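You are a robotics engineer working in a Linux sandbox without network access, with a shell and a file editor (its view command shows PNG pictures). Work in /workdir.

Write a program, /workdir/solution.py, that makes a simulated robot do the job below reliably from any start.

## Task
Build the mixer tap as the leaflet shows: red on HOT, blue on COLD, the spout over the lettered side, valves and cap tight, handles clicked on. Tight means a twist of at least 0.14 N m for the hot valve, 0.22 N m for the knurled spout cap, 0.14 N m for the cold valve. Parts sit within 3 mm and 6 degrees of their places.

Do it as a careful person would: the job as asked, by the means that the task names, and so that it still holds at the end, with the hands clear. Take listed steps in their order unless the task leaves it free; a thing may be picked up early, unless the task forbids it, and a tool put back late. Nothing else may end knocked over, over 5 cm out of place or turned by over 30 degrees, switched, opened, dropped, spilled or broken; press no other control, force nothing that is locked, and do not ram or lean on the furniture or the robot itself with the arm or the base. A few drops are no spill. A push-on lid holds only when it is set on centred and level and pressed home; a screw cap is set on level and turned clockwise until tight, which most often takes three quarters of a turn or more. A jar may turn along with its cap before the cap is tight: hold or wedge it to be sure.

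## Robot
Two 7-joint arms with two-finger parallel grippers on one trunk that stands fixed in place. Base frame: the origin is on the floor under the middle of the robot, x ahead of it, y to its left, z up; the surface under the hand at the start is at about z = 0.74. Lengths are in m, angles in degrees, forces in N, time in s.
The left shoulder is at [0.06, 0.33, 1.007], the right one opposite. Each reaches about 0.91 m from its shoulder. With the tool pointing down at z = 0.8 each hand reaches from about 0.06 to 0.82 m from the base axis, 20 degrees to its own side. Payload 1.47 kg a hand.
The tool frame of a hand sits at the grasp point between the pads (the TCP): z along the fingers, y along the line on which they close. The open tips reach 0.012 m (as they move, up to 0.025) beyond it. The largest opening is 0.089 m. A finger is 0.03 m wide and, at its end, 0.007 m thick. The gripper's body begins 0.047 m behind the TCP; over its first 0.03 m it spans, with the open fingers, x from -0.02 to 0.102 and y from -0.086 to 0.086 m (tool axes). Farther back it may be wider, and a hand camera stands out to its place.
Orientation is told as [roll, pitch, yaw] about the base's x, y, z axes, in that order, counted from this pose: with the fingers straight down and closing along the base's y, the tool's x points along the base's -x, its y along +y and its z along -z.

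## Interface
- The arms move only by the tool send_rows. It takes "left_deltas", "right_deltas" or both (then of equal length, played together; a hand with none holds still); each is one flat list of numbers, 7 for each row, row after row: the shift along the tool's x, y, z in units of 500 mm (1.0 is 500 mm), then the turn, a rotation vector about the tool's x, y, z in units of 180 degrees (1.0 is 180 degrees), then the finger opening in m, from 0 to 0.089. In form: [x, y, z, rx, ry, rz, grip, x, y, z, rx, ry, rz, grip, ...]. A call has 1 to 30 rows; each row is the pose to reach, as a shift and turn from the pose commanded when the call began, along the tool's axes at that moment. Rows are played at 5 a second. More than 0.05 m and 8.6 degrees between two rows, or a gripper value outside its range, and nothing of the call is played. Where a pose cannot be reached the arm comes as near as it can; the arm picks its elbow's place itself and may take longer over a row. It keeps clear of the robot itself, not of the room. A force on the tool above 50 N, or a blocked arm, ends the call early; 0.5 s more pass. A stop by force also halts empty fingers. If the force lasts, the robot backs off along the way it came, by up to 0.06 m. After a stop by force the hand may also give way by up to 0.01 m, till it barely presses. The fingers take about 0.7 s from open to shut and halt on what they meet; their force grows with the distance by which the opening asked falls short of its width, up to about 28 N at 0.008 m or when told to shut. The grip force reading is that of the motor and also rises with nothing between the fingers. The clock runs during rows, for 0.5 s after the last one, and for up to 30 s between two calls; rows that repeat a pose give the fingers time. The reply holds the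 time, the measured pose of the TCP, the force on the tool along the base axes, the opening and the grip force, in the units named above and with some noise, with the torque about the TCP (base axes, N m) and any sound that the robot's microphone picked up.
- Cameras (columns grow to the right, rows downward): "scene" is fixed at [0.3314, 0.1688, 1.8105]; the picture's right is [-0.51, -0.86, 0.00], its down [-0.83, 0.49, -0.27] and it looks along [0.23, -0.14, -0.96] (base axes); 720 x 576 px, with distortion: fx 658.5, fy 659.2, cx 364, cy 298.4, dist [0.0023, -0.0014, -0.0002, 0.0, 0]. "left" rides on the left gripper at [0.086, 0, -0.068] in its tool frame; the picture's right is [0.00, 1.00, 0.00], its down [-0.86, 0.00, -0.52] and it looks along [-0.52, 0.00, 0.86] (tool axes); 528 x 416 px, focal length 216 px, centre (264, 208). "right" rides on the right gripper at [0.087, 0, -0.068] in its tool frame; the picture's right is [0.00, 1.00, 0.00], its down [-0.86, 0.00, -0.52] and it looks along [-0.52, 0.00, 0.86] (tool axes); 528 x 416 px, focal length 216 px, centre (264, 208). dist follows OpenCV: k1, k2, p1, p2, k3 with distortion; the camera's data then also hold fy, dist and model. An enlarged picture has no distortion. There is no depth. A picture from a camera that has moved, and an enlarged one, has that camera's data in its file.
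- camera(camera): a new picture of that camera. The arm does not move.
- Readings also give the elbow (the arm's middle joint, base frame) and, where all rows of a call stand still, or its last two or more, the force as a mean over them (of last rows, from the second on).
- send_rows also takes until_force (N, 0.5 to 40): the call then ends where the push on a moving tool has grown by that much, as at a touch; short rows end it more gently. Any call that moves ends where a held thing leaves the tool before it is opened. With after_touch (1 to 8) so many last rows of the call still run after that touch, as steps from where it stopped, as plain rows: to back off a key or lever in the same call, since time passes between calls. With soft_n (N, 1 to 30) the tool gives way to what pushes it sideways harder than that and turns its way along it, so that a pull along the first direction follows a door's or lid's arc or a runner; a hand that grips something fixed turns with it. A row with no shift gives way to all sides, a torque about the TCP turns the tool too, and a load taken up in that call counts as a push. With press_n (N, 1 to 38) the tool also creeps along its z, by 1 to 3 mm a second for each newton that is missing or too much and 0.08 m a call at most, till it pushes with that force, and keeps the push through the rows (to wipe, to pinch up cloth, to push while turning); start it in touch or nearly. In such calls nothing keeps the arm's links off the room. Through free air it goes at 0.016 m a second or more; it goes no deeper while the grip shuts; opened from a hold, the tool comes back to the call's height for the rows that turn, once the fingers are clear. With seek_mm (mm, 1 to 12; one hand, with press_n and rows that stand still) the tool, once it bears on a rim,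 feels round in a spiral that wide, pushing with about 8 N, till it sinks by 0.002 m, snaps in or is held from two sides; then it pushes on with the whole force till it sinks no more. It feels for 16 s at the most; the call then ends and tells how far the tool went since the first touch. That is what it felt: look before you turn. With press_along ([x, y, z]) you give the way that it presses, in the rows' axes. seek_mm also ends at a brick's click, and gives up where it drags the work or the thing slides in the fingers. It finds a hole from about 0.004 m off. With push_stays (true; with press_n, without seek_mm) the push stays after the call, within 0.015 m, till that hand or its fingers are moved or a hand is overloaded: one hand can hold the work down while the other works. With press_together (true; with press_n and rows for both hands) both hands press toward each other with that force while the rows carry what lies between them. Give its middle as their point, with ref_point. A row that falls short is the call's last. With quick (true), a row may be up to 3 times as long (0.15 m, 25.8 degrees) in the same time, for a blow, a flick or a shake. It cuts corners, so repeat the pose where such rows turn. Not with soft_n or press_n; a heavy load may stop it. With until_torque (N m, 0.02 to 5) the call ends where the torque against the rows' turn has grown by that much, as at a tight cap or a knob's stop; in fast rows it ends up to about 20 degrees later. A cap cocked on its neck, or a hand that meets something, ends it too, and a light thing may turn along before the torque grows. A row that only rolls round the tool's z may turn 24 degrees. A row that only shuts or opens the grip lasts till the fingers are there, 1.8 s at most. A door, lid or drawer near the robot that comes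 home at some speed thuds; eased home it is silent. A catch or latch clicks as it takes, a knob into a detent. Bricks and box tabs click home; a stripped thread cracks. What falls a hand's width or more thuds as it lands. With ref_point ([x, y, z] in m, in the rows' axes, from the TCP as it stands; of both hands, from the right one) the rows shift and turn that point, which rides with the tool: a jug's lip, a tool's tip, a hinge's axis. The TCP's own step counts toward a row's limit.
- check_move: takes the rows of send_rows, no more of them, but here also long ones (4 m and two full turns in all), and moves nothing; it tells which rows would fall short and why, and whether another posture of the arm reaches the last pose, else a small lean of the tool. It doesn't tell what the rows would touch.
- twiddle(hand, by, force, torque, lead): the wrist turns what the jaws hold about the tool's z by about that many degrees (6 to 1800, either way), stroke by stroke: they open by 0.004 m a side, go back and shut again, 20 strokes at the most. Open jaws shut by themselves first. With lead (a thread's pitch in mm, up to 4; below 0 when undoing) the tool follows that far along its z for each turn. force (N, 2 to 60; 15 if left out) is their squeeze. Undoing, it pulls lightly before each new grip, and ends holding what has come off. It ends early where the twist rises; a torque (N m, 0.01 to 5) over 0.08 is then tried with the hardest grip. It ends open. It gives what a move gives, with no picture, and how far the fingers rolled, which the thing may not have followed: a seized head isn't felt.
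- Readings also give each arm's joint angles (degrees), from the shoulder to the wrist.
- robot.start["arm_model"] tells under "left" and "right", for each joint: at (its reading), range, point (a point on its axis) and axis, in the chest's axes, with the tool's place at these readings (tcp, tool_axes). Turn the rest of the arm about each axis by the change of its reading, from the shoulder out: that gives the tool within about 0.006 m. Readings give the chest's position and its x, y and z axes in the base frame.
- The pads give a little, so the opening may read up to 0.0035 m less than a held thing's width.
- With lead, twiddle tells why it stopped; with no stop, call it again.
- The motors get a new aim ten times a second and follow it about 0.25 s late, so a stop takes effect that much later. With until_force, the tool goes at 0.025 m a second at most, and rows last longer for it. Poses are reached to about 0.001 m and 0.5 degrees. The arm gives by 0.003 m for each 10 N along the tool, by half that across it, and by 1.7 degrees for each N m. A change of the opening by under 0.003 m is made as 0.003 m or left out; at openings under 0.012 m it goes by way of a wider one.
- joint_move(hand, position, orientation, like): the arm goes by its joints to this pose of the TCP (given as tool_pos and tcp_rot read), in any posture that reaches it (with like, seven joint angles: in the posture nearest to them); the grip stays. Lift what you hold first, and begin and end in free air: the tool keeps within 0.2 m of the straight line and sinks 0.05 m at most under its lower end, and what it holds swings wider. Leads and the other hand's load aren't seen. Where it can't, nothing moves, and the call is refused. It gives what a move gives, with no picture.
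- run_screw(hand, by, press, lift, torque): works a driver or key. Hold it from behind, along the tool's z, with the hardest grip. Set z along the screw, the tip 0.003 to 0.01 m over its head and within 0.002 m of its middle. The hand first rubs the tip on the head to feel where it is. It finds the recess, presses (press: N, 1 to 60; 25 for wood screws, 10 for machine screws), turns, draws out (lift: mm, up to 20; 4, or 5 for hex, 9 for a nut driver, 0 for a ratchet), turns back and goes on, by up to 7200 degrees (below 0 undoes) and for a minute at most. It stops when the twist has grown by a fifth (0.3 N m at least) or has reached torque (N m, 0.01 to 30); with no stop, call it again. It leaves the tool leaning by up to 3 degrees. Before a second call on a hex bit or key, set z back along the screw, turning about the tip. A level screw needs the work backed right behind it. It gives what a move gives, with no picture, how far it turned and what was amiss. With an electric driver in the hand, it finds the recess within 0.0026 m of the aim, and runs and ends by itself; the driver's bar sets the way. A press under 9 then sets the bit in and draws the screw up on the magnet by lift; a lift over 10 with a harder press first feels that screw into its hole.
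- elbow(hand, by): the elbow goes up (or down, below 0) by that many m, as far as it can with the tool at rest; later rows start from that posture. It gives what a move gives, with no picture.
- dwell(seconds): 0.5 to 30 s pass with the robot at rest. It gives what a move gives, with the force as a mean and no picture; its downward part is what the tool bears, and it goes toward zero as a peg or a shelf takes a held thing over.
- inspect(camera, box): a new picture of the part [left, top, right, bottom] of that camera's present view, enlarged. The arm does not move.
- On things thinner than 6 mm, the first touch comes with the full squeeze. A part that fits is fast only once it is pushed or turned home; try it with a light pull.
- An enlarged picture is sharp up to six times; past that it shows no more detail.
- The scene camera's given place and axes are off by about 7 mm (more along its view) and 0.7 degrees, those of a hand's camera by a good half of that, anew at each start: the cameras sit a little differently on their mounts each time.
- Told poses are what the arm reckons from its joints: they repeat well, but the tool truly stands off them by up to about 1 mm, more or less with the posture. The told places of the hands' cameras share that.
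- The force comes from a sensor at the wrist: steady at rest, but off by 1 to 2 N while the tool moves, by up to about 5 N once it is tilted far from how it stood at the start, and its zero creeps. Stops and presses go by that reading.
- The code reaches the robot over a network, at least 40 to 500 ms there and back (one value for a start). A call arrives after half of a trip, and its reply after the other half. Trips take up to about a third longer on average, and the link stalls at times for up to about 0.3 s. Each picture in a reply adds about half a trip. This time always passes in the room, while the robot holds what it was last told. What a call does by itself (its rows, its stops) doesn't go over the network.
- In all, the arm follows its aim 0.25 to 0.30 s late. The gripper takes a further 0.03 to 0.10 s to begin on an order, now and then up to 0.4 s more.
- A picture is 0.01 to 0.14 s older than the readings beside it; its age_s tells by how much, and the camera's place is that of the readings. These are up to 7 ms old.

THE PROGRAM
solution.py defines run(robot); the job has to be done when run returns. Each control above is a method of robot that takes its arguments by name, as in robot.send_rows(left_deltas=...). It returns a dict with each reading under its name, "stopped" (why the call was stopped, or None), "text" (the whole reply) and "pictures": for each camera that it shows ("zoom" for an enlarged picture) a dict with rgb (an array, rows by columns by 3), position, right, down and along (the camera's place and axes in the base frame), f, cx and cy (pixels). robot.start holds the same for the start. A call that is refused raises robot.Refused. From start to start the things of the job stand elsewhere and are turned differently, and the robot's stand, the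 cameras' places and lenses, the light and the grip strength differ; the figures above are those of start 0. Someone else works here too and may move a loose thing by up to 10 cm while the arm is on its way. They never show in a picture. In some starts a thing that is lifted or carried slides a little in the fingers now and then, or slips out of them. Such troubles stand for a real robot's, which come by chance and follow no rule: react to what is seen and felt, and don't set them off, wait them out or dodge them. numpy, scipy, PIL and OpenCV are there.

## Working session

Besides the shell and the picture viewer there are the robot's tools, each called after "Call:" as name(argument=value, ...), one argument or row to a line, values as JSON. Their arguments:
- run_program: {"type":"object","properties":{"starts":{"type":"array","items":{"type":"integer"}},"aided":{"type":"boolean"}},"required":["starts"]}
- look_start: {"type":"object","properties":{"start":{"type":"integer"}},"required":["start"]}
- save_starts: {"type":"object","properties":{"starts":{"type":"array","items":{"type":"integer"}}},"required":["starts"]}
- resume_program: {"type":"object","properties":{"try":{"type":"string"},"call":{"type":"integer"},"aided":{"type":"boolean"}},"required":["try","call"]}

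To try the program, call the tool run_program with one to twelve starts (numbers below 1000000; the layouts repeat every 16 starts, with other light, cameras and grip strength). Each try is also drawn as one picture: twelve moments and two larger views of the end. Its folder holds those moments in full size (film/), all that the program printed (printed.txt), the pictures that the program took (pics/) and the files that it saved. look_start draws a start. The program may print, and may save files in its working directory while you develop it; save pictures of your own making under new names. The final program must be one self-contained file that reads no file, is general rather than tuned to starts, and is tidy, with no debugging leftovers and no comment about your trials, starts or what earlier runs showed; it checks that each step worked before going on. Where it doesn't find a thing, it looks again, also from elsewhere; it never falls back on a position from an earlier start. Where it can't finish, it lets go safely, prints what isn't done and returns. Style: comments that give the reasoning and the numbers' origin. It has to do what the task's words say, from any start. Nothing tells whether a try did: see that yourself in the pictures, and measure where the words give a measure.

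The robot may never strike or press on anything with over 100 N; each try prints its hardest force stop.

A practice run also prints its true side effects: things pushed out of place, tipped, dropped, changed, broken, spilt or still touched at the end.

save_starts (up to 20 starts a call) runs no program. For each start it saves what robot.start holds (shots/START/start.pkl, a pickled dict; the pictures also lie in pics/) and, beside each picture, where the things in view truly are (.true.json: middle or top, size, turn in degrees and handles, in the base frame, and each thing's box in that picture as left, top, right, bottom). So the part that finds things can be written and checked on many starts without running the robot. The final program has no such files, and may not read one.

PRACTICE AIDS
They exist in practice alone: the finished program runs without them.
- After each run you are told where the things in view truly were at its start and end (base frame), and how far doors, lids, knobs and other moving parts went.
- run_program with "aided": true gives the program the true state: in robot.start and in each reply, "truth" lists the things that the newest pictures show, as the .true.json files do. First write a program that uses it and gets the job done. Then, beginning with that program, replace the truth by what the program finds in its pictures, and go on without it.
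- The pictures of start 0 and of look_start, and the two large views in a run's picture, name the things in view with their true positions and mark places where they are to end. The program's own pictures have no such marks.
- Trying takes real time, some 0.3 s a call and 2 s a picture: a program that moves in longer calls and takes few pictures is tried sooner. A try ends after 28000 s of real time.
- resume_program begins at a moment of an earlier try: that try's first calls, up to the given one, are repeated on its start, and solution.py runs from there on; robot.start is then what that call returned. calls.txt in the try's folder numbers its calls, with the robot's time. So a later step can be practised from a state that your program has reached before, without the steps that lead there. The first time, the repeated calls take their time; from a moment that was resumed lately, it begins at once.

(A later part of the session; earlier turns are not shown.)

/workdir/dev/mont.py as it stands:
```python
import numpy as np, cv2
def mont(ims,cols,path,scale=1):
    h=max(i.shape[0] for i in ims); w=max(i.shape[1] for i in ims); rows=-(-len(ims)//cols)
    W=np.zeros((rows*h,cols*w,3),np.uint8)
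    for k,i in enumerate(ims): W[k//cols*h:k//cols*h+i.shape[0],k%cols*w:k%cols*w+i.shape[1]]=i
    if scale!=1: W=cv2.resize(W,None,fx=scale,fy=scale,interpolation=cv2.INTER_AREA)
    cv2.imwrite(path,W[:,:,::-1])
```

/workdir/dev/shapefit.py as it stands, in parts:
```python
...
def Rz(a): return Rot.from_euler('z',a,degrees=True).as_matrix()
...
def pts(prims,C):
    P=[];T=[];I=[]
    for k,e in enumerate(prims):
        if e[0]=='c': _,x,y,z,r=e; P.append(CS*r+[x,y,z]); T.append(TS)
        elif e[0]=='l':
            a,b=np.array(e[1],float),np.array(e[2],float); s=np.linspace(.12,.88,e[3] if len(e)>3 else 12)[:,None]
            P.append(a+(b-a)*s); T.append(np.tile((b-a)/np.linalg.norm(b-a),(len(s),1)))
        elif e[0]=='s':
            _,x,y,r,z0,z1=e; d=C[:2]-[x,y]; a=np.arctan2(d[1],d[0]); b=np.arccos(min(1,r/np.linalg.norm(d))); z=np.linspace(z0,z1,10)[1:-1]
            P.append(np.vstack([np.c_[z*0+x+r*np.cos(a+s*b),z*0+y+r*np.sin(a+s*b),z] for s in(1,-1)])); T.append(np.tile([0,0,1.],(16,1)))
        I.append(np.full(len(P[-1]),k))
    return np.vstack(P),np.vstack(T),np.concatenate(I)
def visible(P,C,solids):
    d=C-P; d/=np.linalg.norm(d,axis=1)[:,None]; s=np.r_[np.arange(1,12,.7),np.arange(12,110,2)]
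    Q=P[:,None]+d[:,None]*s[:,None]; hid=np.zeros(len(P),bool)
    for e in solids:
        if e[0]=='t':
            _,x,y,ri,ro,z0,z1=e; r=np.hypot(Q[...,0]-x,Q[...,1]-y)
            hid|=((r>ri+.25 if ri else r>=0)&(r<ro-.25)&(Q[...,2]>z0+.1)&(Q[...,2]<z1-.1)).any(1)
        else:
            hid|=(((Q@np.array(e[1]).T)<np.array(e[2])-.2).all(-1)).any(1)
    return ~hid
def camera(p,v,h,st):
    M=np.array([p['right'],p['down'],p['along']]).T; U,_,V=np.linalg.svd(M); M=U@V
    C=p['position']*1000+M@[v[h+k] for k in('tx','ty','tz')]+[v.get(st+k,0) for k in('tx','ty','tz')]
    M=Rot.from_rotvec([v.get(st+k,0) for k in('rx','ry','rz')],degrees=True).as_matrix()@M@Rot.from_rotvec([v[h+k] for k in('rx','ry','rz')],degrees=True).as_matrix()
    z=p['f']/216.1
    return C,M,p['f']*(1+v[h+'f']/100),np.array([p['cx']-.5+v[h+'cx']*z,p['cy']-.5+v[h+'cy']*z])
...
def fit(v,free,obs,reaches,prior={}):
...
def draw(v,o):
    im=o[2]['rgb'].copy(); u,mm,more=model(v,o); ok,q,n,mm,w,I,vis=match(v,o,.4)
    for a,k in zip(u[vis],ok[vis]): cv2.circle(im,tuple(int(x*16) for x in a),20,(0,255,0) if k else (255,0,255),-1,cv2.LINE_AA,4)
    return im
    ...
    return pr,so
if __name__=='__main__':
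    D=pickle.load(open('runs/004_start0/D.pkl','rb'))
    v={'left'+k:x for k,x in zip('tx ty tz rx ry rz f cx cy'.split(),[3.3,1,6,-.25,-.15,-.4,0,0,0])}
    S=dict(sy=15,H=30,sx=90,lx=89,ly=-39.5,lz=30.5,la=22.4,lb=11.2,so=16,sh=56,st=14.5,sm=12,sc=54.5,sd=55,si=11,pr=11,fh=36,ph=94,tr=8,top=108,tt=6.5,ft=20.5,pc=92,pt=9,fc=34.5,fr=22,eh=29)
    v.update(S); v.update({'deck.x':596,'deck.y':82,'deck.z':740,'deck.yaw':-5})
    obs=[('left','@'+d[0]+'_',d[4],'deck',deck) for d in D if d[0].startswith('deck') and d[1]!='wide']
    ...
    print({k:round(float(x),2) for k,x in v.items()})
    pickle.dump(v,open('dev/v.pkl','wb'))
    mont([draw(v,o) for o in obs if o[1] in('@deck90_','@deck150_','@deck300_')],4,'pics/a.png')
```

View /workdir/pics/a.png

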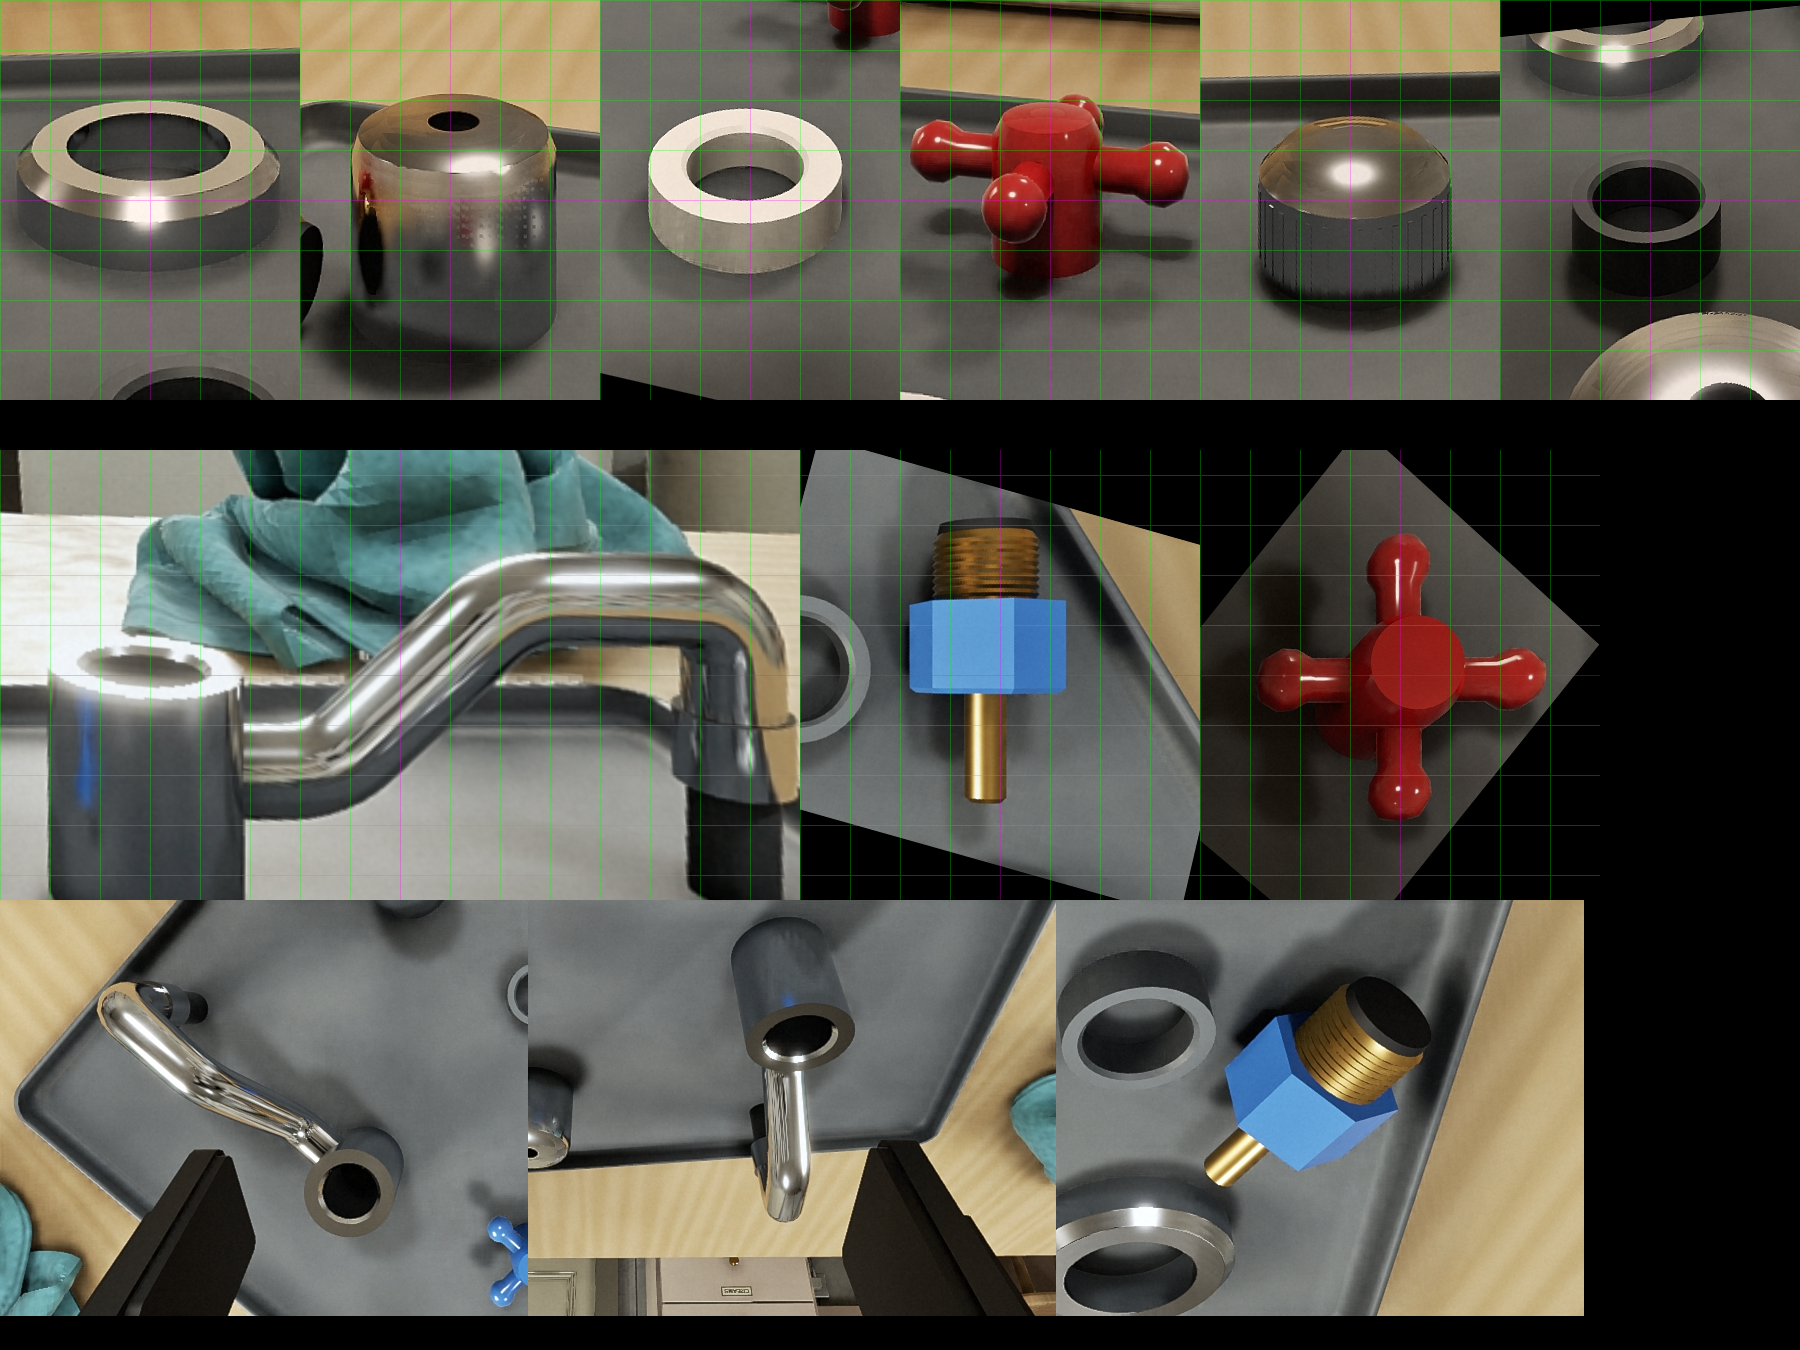

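```bash
cd /workdir; python3 - <<'E'
s=open('dev/shapefit.py').read()
s=s.replace("        I.append(np.full","""        elif e[0]=='u':
            a,b,r=np.array(e[1],float),np.array(e[2],float),e[3]; t=(b-a)/np.linalg.norm(b-a); c=a+(b-a)*np.linspace(.15,.85,6)[:,None]
            d=C-a; d=d-t*(d@t); L=np.linalg.norm(d); d/=L; n=np.cross(t,d); k_=r/L
            P.append(np.vstack([c+r*(d*k_+s*n*np.sqrt(1-k_**2)) for s in(1,-1)])); T.append(np.tile(t,(12,1)))
        elif e[0]=='o':
            c,r=np.array(e[1],float),e[2]; d=C-c; L=np.linalg.norm(d); d/=L; a=np.cross(d,[0,0,1.]); a/=np.linalg.norm(a); B=np.array([a,np.cross(d,a),d])
            P.append(c+(CS[::3]*r*np.sqrt(1-(r/L)**2)+[0,0,r*r/L])@B); T.append(TS[::3]@B)
        I.append(np.full""")
s=s.replace("        else:\n            hid|=(((Q@","""        elif e[0]=='k':
            a,b=np.array(e[1],float),np.array(e[2],float); s_=np.clip((Q-a)@(b-a)/max((b-a)@(b-a),1e-9),0,1)
            hid|=(np.linalg.norm(Q-a-s_[...,None]*(b-a),axis=-1)<e[3]-.3).any(1)
        else:
            hid|=(((Q@""")
open('dev/shapefit.py','w').write(s)
E
cat > dev/shapefit2.py <<'E'
from shapefit import *
def ring(v): return [('c',0,0,v['r_h'],v['r_t']),('c',0,0,v['r_h'],v['r_i']),('c',0,0,v['r_c'],v['r_o']),('c',0,0,0,v['r_o']),('c',0,0,v['r_b'],v['r_i'])],[('t',0,0,v['r_i'],v['r_o'],0,v['r_c']),('t',0,0,v['r_i'],v['r_t'],0,v['r_h'])]
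def shroud(v): return [('c',0,0,v['s_h'],v['s_i']),('c',0,0,v['s_c'],v['s_t']),('s',0,0,v['s_o'],0,28)],[('t',0,0,0,v['s_t'],0,v['s_c'])]
def glide(v): return [('c',0,0,v['g_h'],v['g_o']),('c',0,0,v['g_c'],v['g_i']),('c',0,0,0,v['g_o']),('c',0,0,v['g_b'],v['g_i'])],[('t',0,0,v['g_i'],v['g_o'],0,v['g_c'])]
def cap(v): return [('c',0,0,v['c_c'],v['c_t']),('s',0,0,v['c_o'],2,15)],[('t',0,0,0,18.5,0,v['c_c']),('t',0,0,0,10,0,21)]
def collar(v): return [('c',0,0,v['k_h'],v['k_o']),('c',0,0,v['k_c'],v['k_i'])],[('t',0,0,v['k_i'],v['k_o'],0,v['k_c'])]
def handle(v):
    pr=[('c',0,0,v['h_h'],v['h_t']),('c',0,0,0,v['h_o']),('s',0,0,v['h_o'],0,16)]; so=[('t',0,0,0,v['h_o'],0,26)]
    for a in range(4):
        d=Rz(90*a)[:,0]; z=np.array([0,0,v['h_z']])
        pr+=[('u',z+d*10.5,z+d*17.5,v['h_a']),('o',z+d*v['h_l'],v['h_b'])]; so+=[('k',z,z+d*v['h_l'],v['h_a']+.25),('k',z+d*v['h_l'],z+d*v['h_l'],v['h_b'])]
    return pr,so
def valve(v):
    R=v['v_f']/np.cos(np.pi/6); c=[Rz(60*k)[:,0]*R for k in range(6)]; a,b=np.array([0,0,v['v_a']]),np.array([0,0,v['v_b']])
    pr=[('l',c[k]+a,c[k]+b,8) for k in range(6)]+[('l',c[k]+z,c[k-1]+z,6) for k in range(6) for z in(a,b)]
    pr+=[('s',0,0,v['v_s'],v['v_b'],55),('s',0,0,v['v_t'],3,16),('c',0,0,v['v_h'],v['v_u']),('c',0,0,v['v_0'],v['v_w'])]
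    N=[list(Rz(30+60*k)[:,0]) for k in range(6)]+[[0,0,1],[0,0,-1]]
    return pr,[('b',N,[v['v_f']]*6+[v['v_b'],-v['v_a']]),('t',0,0,0,v['v_t']-.5,1,17),('t',0,0,0,v['v_s'],30,55)]
def spout(v):
    K=[(19,v['p_z0']),(v['p_x0'],v['p_z0']),(v['p_x1'],v['p_z1']),(v['p_x2'],v['p_z1']),(v['p_x3'],v['p_z2']),(v['p_x3'],36)]; K=[np.array([x,0,z]) for x,z in K]
    pr=[('c',0,0,v['p_h'],v['p_o']),('c',0,0,v['p_h'],v['p_m']),('c',0,0,v['p_c'],v['p_i']),('s',0,0,v['p_o'],0,46),('c',0,0,0,v['p_o']),('s',v['p_x3'],0,v['p_n'],22,35),('c',v['p_x3'],0,v['p_nz'],v['p_n']),('c',v['p_x3'],0,v['p_ny'],v['p_n'])]
    pr+=[('u',a,b,v['p_r']) for a,b in zip(K,K[1:])]
    return pr,[('t',0,0,v['p_i'],v['p_o'],0,v['p_c']),('t',v['p_x3'],0,0,v['p_n'],v['p_ny'],v['p_nz'])]+[('k',a,b,v['p_r']) for a,b in zip([K[0]+[5,0,0]]+K[1:],K[1:])]
if __name__=='__main__':
    D=pickle.load(open('runs/004_start0/D.pkl','rb')); v=pickle.load(open('dev/v.pkl','rb'))
    dk='sy H sx lx ly lz la lb so sh st sm sc sd si pr fh ph tr top tt ft pc pt fc fr eh'.split()
    for k in dk: v[k]=108-(108-v[k])/1.012 if k in('H','lz','sh','sc','sd','fh','ph','top','pc','fc','eh') else v[k]/1.012
    v.update(leftf=0,leftcx=0,leftcy=0,lefttz=8); v.update({'right'+k:0 for k in 'tx ty tz rx ry rz f cx cy'.split()})
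    S=dict(r_h=12,r_t=23,r_i=16.2,r_c=8,r_o=26,r_b=0.5,s_h=36,s_i=5,s_c=32,s_t=20,s_o=20.5,g_h=9,g_o=19,g_c=8,g_i=11.7,g_b=.5,c_c=17,c_t=19,c_o=19,k_h=10,k_o=14.5,k_c=9,k_i=11,h_h=28,h_t=9.3,h_o=11,h_z=20,h_a=4.5,h_l=22,h_b=6,v_f=13,v_a=16,v_b=34,v_s=4,v_t=10.3,v_h=56,v_u=3.4,v_0=0,v_w=9.3,p_z0=26,p_x0=34,p_x1=72,p_z1=61,p_x2=108,p_x3=118,p_z2=50,p_h=48,p_o=19,p_m=13.3,p_c=46.5,p_i=11.6,p_n=11.5,p_nz=35,p_ny=22,p_r=9.5)
    v.update(S)
    def put(n,x,y,z,yaw=0,tilt=0,roll=0): v.update({n+'.x':x,n+'.y':y,n+'.z':z,n+'.yaw':yaw,n+'.tilt':tilt,n+'.roll':roll})
    put('Lchrome_base_ring',534,325,744);put('Lchrome_shroud',551,494,744);put('Lwhite_glide_ring',638,405,744);put('Lhot_cross_handle',629,316,744,-96);put('Lknurled_spout_cap',646,490,744);put('Lcollar',542.5,414,744)
    put('Rchrome_base_ring',534,-129,744);put('Rchrome_shroud',557,-298,744);put('Rcold_cross_handle',629,-117,744,-82)
    d=Rz(-82)[:,0]; put('Rswan_neck_spout',673-55*d[0],-257-55*d[1],744,-82)
    d=Rz(66)[:,0]; put('Rcold_valve',511-28*d[0],-200-28*d[1],757,66,90,30)
    d=Rz(174)[:,0]; put('Lhot_valve',498-28*d[0],479-28*d[1],756,174,87,30)
    sh=dict(ring=ring,shroud=shroud,handle=handle,cap=cap,collar=collar,spout=spout,valve=valve)
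    obs=[]
    for d in D:
        if d[0][0] in 'LR' and d[1]!='wide': obs.append((d[2],'@'+d[0]+'_',d[4],d[0][0]+d[1],glide if 'glide' in d[1] else sh[d[1].split('_')[-1]]))
    dobs=[('left','@'+d[0]+'_',d[4],'deck',deck) for d in D if d[0].startswith('deck') and d[1]!='wide']
    mt=lambda h:[h+k for k in 'tx ty tz rx ry rz'.split()]
    names=sorted({o[3] for o in obs}); pp=[n+'.'+k for n in names for k in(['x','y']+(['yaw'] if any(s in n for s in('valve','handle','spout')) else [])+(['z','tilt','roll'] if 'valve' in n else []))]
    R=[o for o in obs if o[0]=='right']; L=[o for o in obs if o[0]=='left']
    fit(v,mt('right'),R,[8,6,5,4,3,2]); print([v[k] for k in mt('right')])
    fit(v,mt('left'),L+dobs,[3,2])
    fit(v,mt('right')+mt('left')+pp+['deck.x','deck.y','deck.yaw'],obs+dobs,[2,1.5])
    st={o[1]+k:(0,.4 if k[0]=='t' else .06) for o in obs+dobs for k in 'tx ty tz rx ry rz'.split()}
    pri={**st,**{k:(S[k],.03) for k in 'r_h r_o s_h g_h g_o h_h v_f v_h v_0'.split()},'top':(108,.3)}
    fit(v,mt('right')+mt('left')+pp+['deck.x','deck.y','deck.yaw']+list(st)+list(S)+dk,obs+dobs,[1.5,1,.7,.5,.4],pri)
    print({k:round(float(x),2) for k,x in v.items() if k[0]!='@' and x!=0})
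    print({k:round(float(x),2) for k,x in v.items() if k[0]=='@' and abs(x)>.3})
    pickle.dump(v,open('dev/v2.pkl','wb'))
    mont([draw(v,o) for o in obs if o[1] in('@L100_','@R-90_') or o[1] in('@R-10_','@R-310_') and('spout' in o[3] or 'valve' in o[3])],4,'pics/a.png',.85)
E
time python3 dev/shapefit2.py
```

```text
8 median 2.004417638727627
6 median 0.8537646919482045
5 median 0.6905485266410974
4 median 0.6194904590766581
3 median 0.5519119021414867
2 median 0.46408317671621147
[np.float64(1.3814402599718933), np.float64(2.955065690191557), np.float64(-1.2108494709134288), np.float64(0.017101029944684036), np.float64(0.4680325302905303), np.float64(-0.1599368954626714)]
3 median 0.29329113353071207
2 median 0.20329182533722504
2 median 0.20683268271339225
1.5 median 0.1744891157255033
1.5 median 0.09618168132090482
1 median 0.07691603925717878
0.7 median 0.06959331120603487
0.5 median 0.06528160658101873
0.4 median 0.062366275810398275
{'lefttx': 3.36, 'leftty': 1.4, 'lefttz': 9.18, 'leftrx': -0.25, 'leftry': -0.14, 'leftrz': -0.48, 'sy': 14.15, 'H': 32.67, 'sx': 88.0, 'lx': 87.84, 'ly': -38.87, 'lz': 33.48, 'la': 22.2, 'lb': 11.06, 'so': 15.48, 'sh': 57.71, 'st': 13.99, 'sm': 11.95, 'sc': 56.17, 'sd': 56.46, 'si': 10.75, 'pr': 10.97, 'fh': 40.71, 'ph': 94.57, 'tr': 7.99, 'top': 107.74, 'tt': 6.48, 'ft': 19.95, 'pc': 92.39, 'pt': 8.03, 'fc': 38.67, 'fr': 21.95, 'eh': 30.86, 'deck.x': 595.97, 'deck.y': 82.2, 'deck.z': 740.01, 'deck.yaw': -5.14, 'righttx': 2.24, 'rightty': 3.0, 'righttz': -0.16, 'rightrx': 0.06, 'rightry': 0.25, 'rightrz': 0.24, 'r_h': 11.99, 'r_t': 22.95, 'r_i': 16.21, 'r_c': 8.94, 'r_o': 25.98, 'r_b': 1.45, 's_h': 36.06, 's_i': 5.11, 's_c': 32.65, 's_t': 19.9, 's_o': 20.48, 'g_h': 8.99, 'g_o': 19.0, 'g_c': 7.97, 'g_i': 11.61, 'g_b': 0.95, 'c_c':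 16.75, 'c_t': 18.97, 'c_o': 18.92, 'k_h': 8.91, 'k_o': 13.76, 'k_c': 8.67, 'k_i': 10.89, 'h_h': 27.96, 'h_t': 9.03, 'h_o': 10.92, 'h_z': 18.21, 'h_a': 4.16, 'h_l': 22.65, 'h_b': 5.88, 'v_f': 12.99, 'v_a': 15.9, 'v_b': 34.12, 'v_s': 3.94, 'v_t': 10.1, 'v_h': 56.0, 'v_u': 2.96, 'v_0': -0.0, 'v_w': 8.77, 'p_z0': 25.51, 'p_x0': 34.4, 'p_x1': 71.57, 'p_z1': 59.41, 'p_x2': 107.39, 'p_x3': 116.33, 'p_z2': 49.84, 'p_h': 46.82, 'p_o': 18.89, 'p_m': 13.15, 'p_c': 45.9, 'p_i': 11.26, 'p_n': 10.6, 'p_nz': 35.59, 'p_ny': 21.55, 'p_r': 9.16, 'Lchrome_base_ring.x': 534.73, 'Lchrome_base_ring.y': 325.84, 'Lchrome_base_ring.z': 744.0, 'Lchrome_shroud.x': 551.87, 'Lchrome_shroud.y': 494.96, 'Lchrome_shroud.z': 744.0, 'Lwhite_glide_ring.x': 638.3, 'Lwhite_glide_ring.y': 405.72, 'Lwhite_glide_ring.z': 744.0, 'Lhot_cross_handle.x': 629.2, 'Lhot_cross_handle.y': 316.21, 'Lhot_cross_handle.z': 744.0, 'Lhot_cross_handle.yaw': -95.8, 'Lknurled_spout_cap.x': 646.86, 'Lknurled_spout_cap.y': 490.25, 'Lknurled_spout_cap.z': 744.0, 'Lknurled_spout_cap.yaw': -0.14, 'Lcollar.x': 543.0, 'Lcollar.y': 413.38, 'Lcollar.z': 744.0, 'Rchrome_base_ring.x': 535.25, 'Rchrome_base_ring.y': -128.63, 'Rchrome_base_ring.z': 744.0, 'Rchrome_shroud.x': 556.92, 'Rchrome_shroud.y': -297.21, 'Rchrome_shroud.z': 744.0, 'Rcold_cross_handle.x': 629.44, 'Rcold_cross_handle.y': -116.43, 'Rcold_cross_handle.z': 744.0, 'Rcold_cross_handle.yaw': -82.67, 'Rswan_neck_spout.x': 665.66, 'Rswan_neck_spout.y': -202.55, 'Rswan_neck_spout.z': 744.0, 'Rswan_neck_spout.yaw': -82.44, 'Rcold_valve.x': 500.0, 'Rcold_valve.y': -224.21, 'Rcold_valve.z': 756.75, 'Rcold_valve.yaw': 65.76, 'Rcold_valve.tilt': 89.89, 'Rcold_valve.roll': 34.33, 'Lhot_valve.x': 526.95, 'Lhot_valve.y': 476.2, 'Lhot_valve.z': 755.83, 'Lhot_valve.yaw': 173.7, 'Lhot_valve.tilt':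 87.47, 'Lhot_valve.roll': 25.8}
{'@deck90_ty': -0.3, '@deck90_tz': 0.45, '@L270_tz': -0.37, '@R-310_tz': 0.33}
real	0m51.703s
user	1m35.291s
sys	0m0.570s
```

View /workdir/pics/a.png

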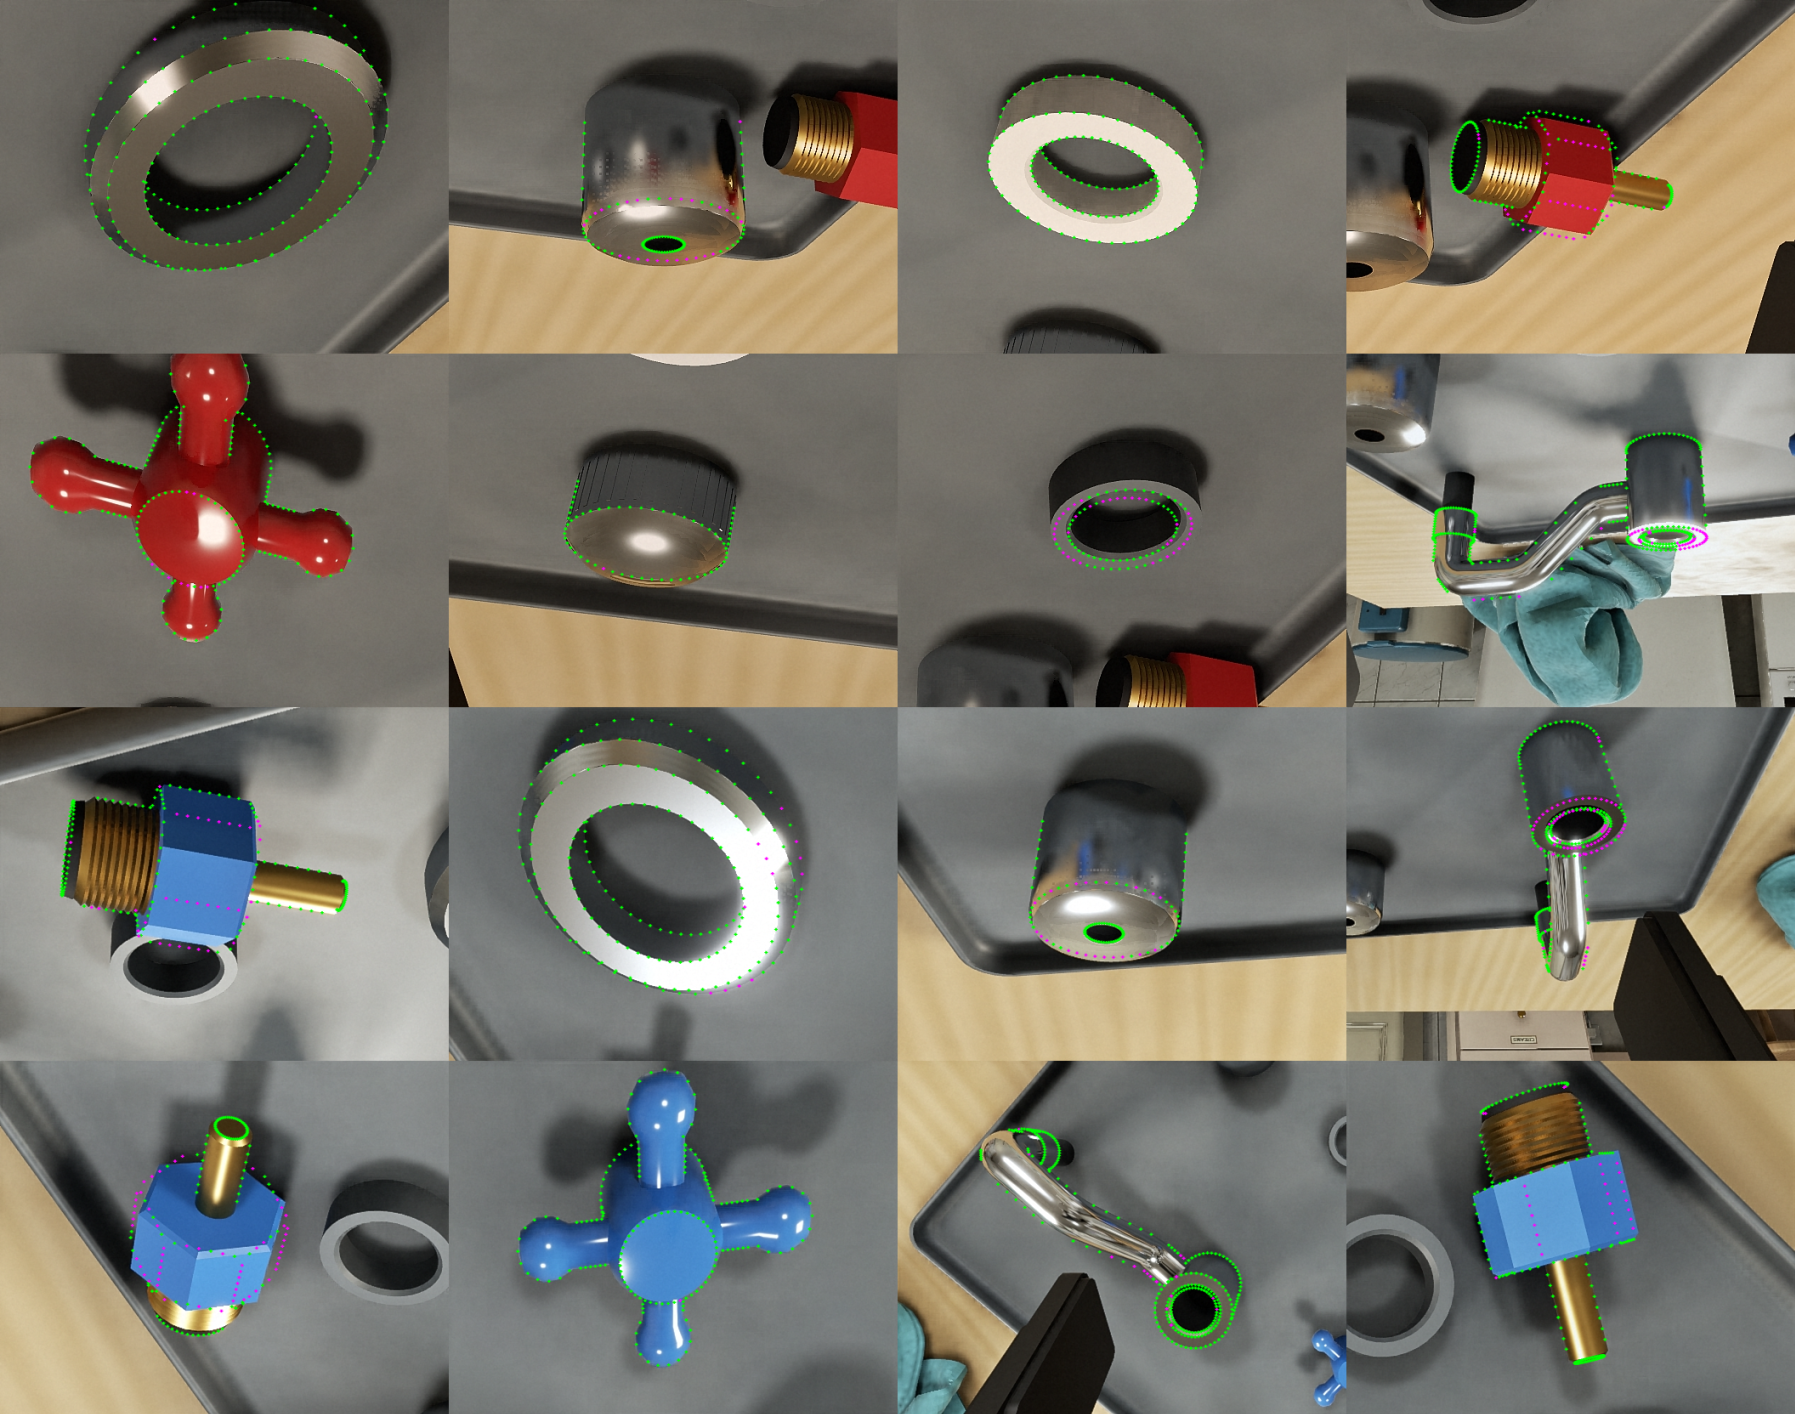

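```bash
cd /workdir; sed -i 's/66,90,30)/66,90,0)/; s/174,87,30)/174,87,0)/; s/s_c=32,/s_c=34,/; s/k_h=10,/k_h=12,/; s/k_c=9,/k_c=11,/; s/p_h=48,/p_h=50,/; s/p_c=46.5,/p_c=48.5,/; s/p_z0=26,/p_z0=27,/; s/p_z1=61,/p_z1=61.5,/' dev/shapefit2.py
sed -i "s/    v.update(leftf=0,/    v['sy']=15; v['ly']=-38; v.update(leftf=0,/; s/'top':(108,.3)}/'top':(108,.3),'sy':(15,.02)}/" dev/shapefit2.py
sed -i "s/mont(\[draw(v,o) for o in obs if .*/mont([draw(v,o) for o in obs if o[1] in('@L100_','@R-90_','@R-10_','@R-310_') and any(k in o[3] for k in('spout','valve','shroud','collar')) and 'cap' not in o[3]],4,'pics\/a.png',.85)/" dev/shapefit2.py; python3 dev/shapefit2.py | tail -3 | cut -c1-2500
```

```text
0.4 median 0.05944289079406169
{'lefttx': 3.38, 'leftty': 1.35, 'lefttz': 9.14, 'leftrx': -0.25, 'leftry': -0.14, 'leftrz': -0.48, 'sy': 15.0, 'H': 32.57, 'sx': 88.05, 'lx': 87.89, 'ly': -38.06, 'lz': 33.38, 'la': 22.21, 'lb': 11.07, 'so': 15.49, 'sh': 57.62, 'st': 14.0, 'sm': 11.96, 'sc': 56.08, 'sd': 56.37, 'si': 10.75, 'pr': 10.97, 'fh': 40.61, 'ph': 94.49, 'tr': 7.99, 'top': 107.68, 'tt': 6.49, 'ft': 19.96, 'pc': 92.32, 'pt': 8.03, 'fc': 38.57, 'fr': 21.97, 'eh': 31.1, 'deck.x': 595.89, 'deck.y': 81.37, 'deck.z': 740.01, 'deck.yaw': -5.14, 'righttx': 1.98, 'rightty': 2.97, 'righttz': 0.08, 'rightrx': 0.06, 'rightry': 0.31, 'rightrz': 0.19, 'r_h': 11.99, 'r_t': 22.94, 'r_i': 16.2, 'r_c': 8.93, 'r_o': 25.97, 'r_b': 1.45, 's_h': 36.07, 's_i': 5.1, 's_c': 34.15, 's_t': 18.99, 's_o': 20.47, 'g_h': 8.99, 'g_o': 19.0, 'g_c': 7.97, 'g_i': 11.61, 'g_b': 0.95, 'c_c': 16.77, 'c_t': 18.97, 'c_o': 18.92, 'k_h': 12.25, 'k_o': 14.57, 'k_c': 11.37, 'k_i': 10.71, 'h_h': 27.97, 'h_t': 9.03, 'h_o': 10.93, 'h_z': 18.19, 'h_a': 4.16, 'h_l': 22.65, 'h_b': 5.87, 'v_f': 13.03, 'v_a': 15.95, 'v_b': 33.18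, 'v_s': 3.94, 'v_t': 10.1, 'v_h': 56.0, 'v_u': 2.95, 'v_0': -0.0, 'v_w': 8.76, 'p_z0': 25.61, 'p_x0': 34.68, 'p_x1': 71.57, 'p_z1': 59.73, 'p_x2': 107.15, 'p_x3': 116.03, 'p_z2': 49.72, 'p_h': 49.1, 'p_o': 18.93, 'p_m': 13.27, 'p_c': 48.16, 'p_i': 11.78, 'p_n': 10.42, 'p_nz': 35.53, 'p_ny': 21.48, 'p_r': 9.23, 'Lchrome_base_ring.x': 534.72, 'Lchrome_base_ring.y': 325.9, 'Lchrome_base_ring.z': 744.0, 'Lchrome_shroud.x': 551.87, 'Lchrome_shroud.y': 494.98, 'Lchrome_shroud.z': 744.0, 'Lwhite_glide_ring.x': 638.29, 'Lwhite_glide_ring.y': 405.76, 'Lwhite_glide_ring.z': 744.0, 'Lhot_cross_handle.x': 629.19, 'Lhot_cross_handle.y': 316.26, 'Lhot_cross_handle.z': 744.0, 'Lhot_cross_handle.yaw': -95.81, 'Lknurled_spout_cap.x': 646.85, 'Lknurled_spout_cap.y': 490.29, 'Lknurled_spout_cap.z': 744.0, 'Lknurled_spout_cap.yaw': -0.17, 'Lcollar.x': 544.16, 'Lcollar.y': 414.47, 'Lcollar.z': 744.0, 'Rchrome_base_ring.x': 535.19, 'Rchrome_base_ring.y': -128.73, 'Rchrome_base_ring.z': 744.0, 'Rchrome_shroud.x': 557.07, 'Rchrome_shroud.y': -297.2, 'Rchrome_shroud.z': 744.0, 'Rcold_cross_handle.x': 629.28, 'Rcold_cross_handle.y': -116.41, 'Rcold_cross_handle.z': 744.0, 'Rcold_cross_handle.yaw': -82.6, 'Rswan_neck_spout.x': 665.64, 'Rswan_neck_spout.y': -202.43, 'Rswan_neck_spout.z': 744.0, 'Rswan_neck_spout.yaw': -82.47, 'Rcold_valve.x': 500.07, 'Rcold_valve.y': -224.29, 'Rcold_valve.z': 756.72, 'Rcold_valve.yaw': 65.8, 'Rcold_va
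{'@deck90_ty': -0.36, '@deck90_tz': 0.43, '@L270_tz': -0.36, '@R-170_ty': 0.34}
```

View /workdir/pics/a.png

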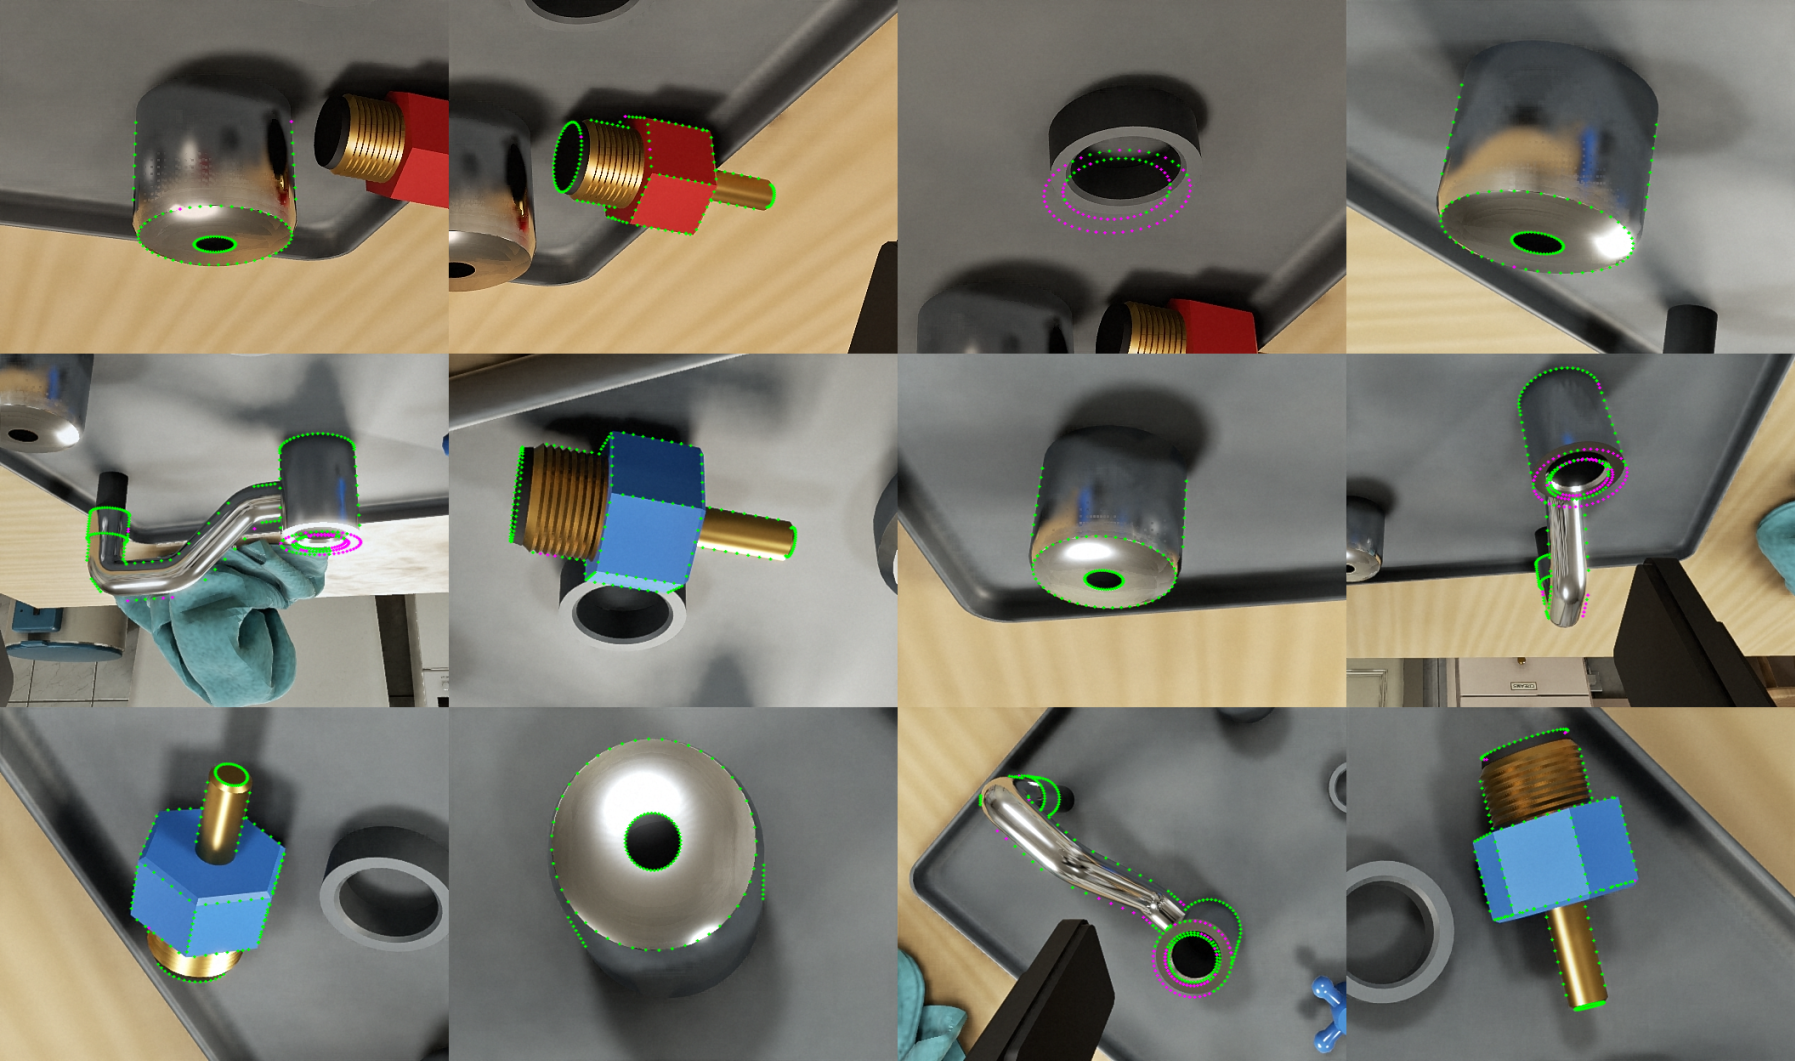

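```bash
cd /workdir; sed -i 's/k_h=12,/k_h=9,/; s/k_c=11,/k_c=8,/; s/p_h=50,/p_h=45,/; s/p_c=48.5,/p_c=43.5,/; s/p_z0=27,/p_z0=25,/; s/p_z1=61.5,/p_z1=60,/; s/542.5,414,744/543,412.5,744/; s/p_x3=118/p_x3=116/;s/p_n=11.5/p_n=10.5/;s/v_b=34/v_b=33/' dev/shapefit2.py
sed -i "s/any(k in o\[3\] for k in('spout','valve','shroud','collar')) and 'cap' not in o\[3\]\],4,'pics\/a.png',.85)/any(k in o[3] for k in('spout','collar')) and 'cap' not in o[3]],4,'pics\/a.png',.85)/" dev/shapefit2.py; python3 dev/shapefit2.py | tail -3 | tr ',' '\n' | grep -E "median|'(k_|p_|right|Rswan|Lcollar|v_|Lhot_v|Rcold_v)" | tr '\n' ' '
```

```text
0.4 median 0.05601610833591704  'righttx': 1.88  'rightty': 2.96  'righttz': 0.12  'rightrx': 0.06  'rightry': 0.34  'rightrz': 0.15  'k_h': 9.82  'k_o': 14.99  'k_c': 8.83  'k_i': 10.93  'v_f': 13.02  'v_a': 15.96  'v_b': 33.03  'v_s': 3.94  'v_t': 10.09  'v_h': 56.0  'v_u': 2.96  'v_0': 0.0  'v_w': 8.76  'p_z0': 23.94  'p_x0': 36.12  'p_x1': 71.91  'p_z1': 57.74  'p_x2': 109.75  'p_x3': 116.08  'p_z2': 49.98  'p_h': 45.01  'p_o': 18.95  'p_m': 13.05  'p_c': 43.4  'p_i': 11.46  'p_n': 10.42  'p_nz': 35.62  'p_ny': 21.52  'p_r': 8.92  'Lcollar.x': 543.33  'Lcollar.y': 410.44  'Lcollar.z': 744.0  'Rswan_neck_spout.x': 665.62  'Rswan_neck_spout.y': -202.23  'Rswan_neck_spout.z': 744.0  'Rswan_neck_spout.yaw': -82.45  'Rcold_valve.x': 500.1  'Rcold_valve.y': -224.36  'Rcold_valve.z': 756.73  'Rcold_valve.yaw': 65.87  'Rcold_valve.tilt': 89.89  'Rcold_valve.roll': -0.09  'Lhot_valve.x': 526.97  'Lhot_valve.y': 476.23  'Lhot_valve.z': 755.89  'Lhot_valve.yaw': 173.67  'Lhot_valve.tilt': 87.51  'Lhot_valve.roll': 0.07} 
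```

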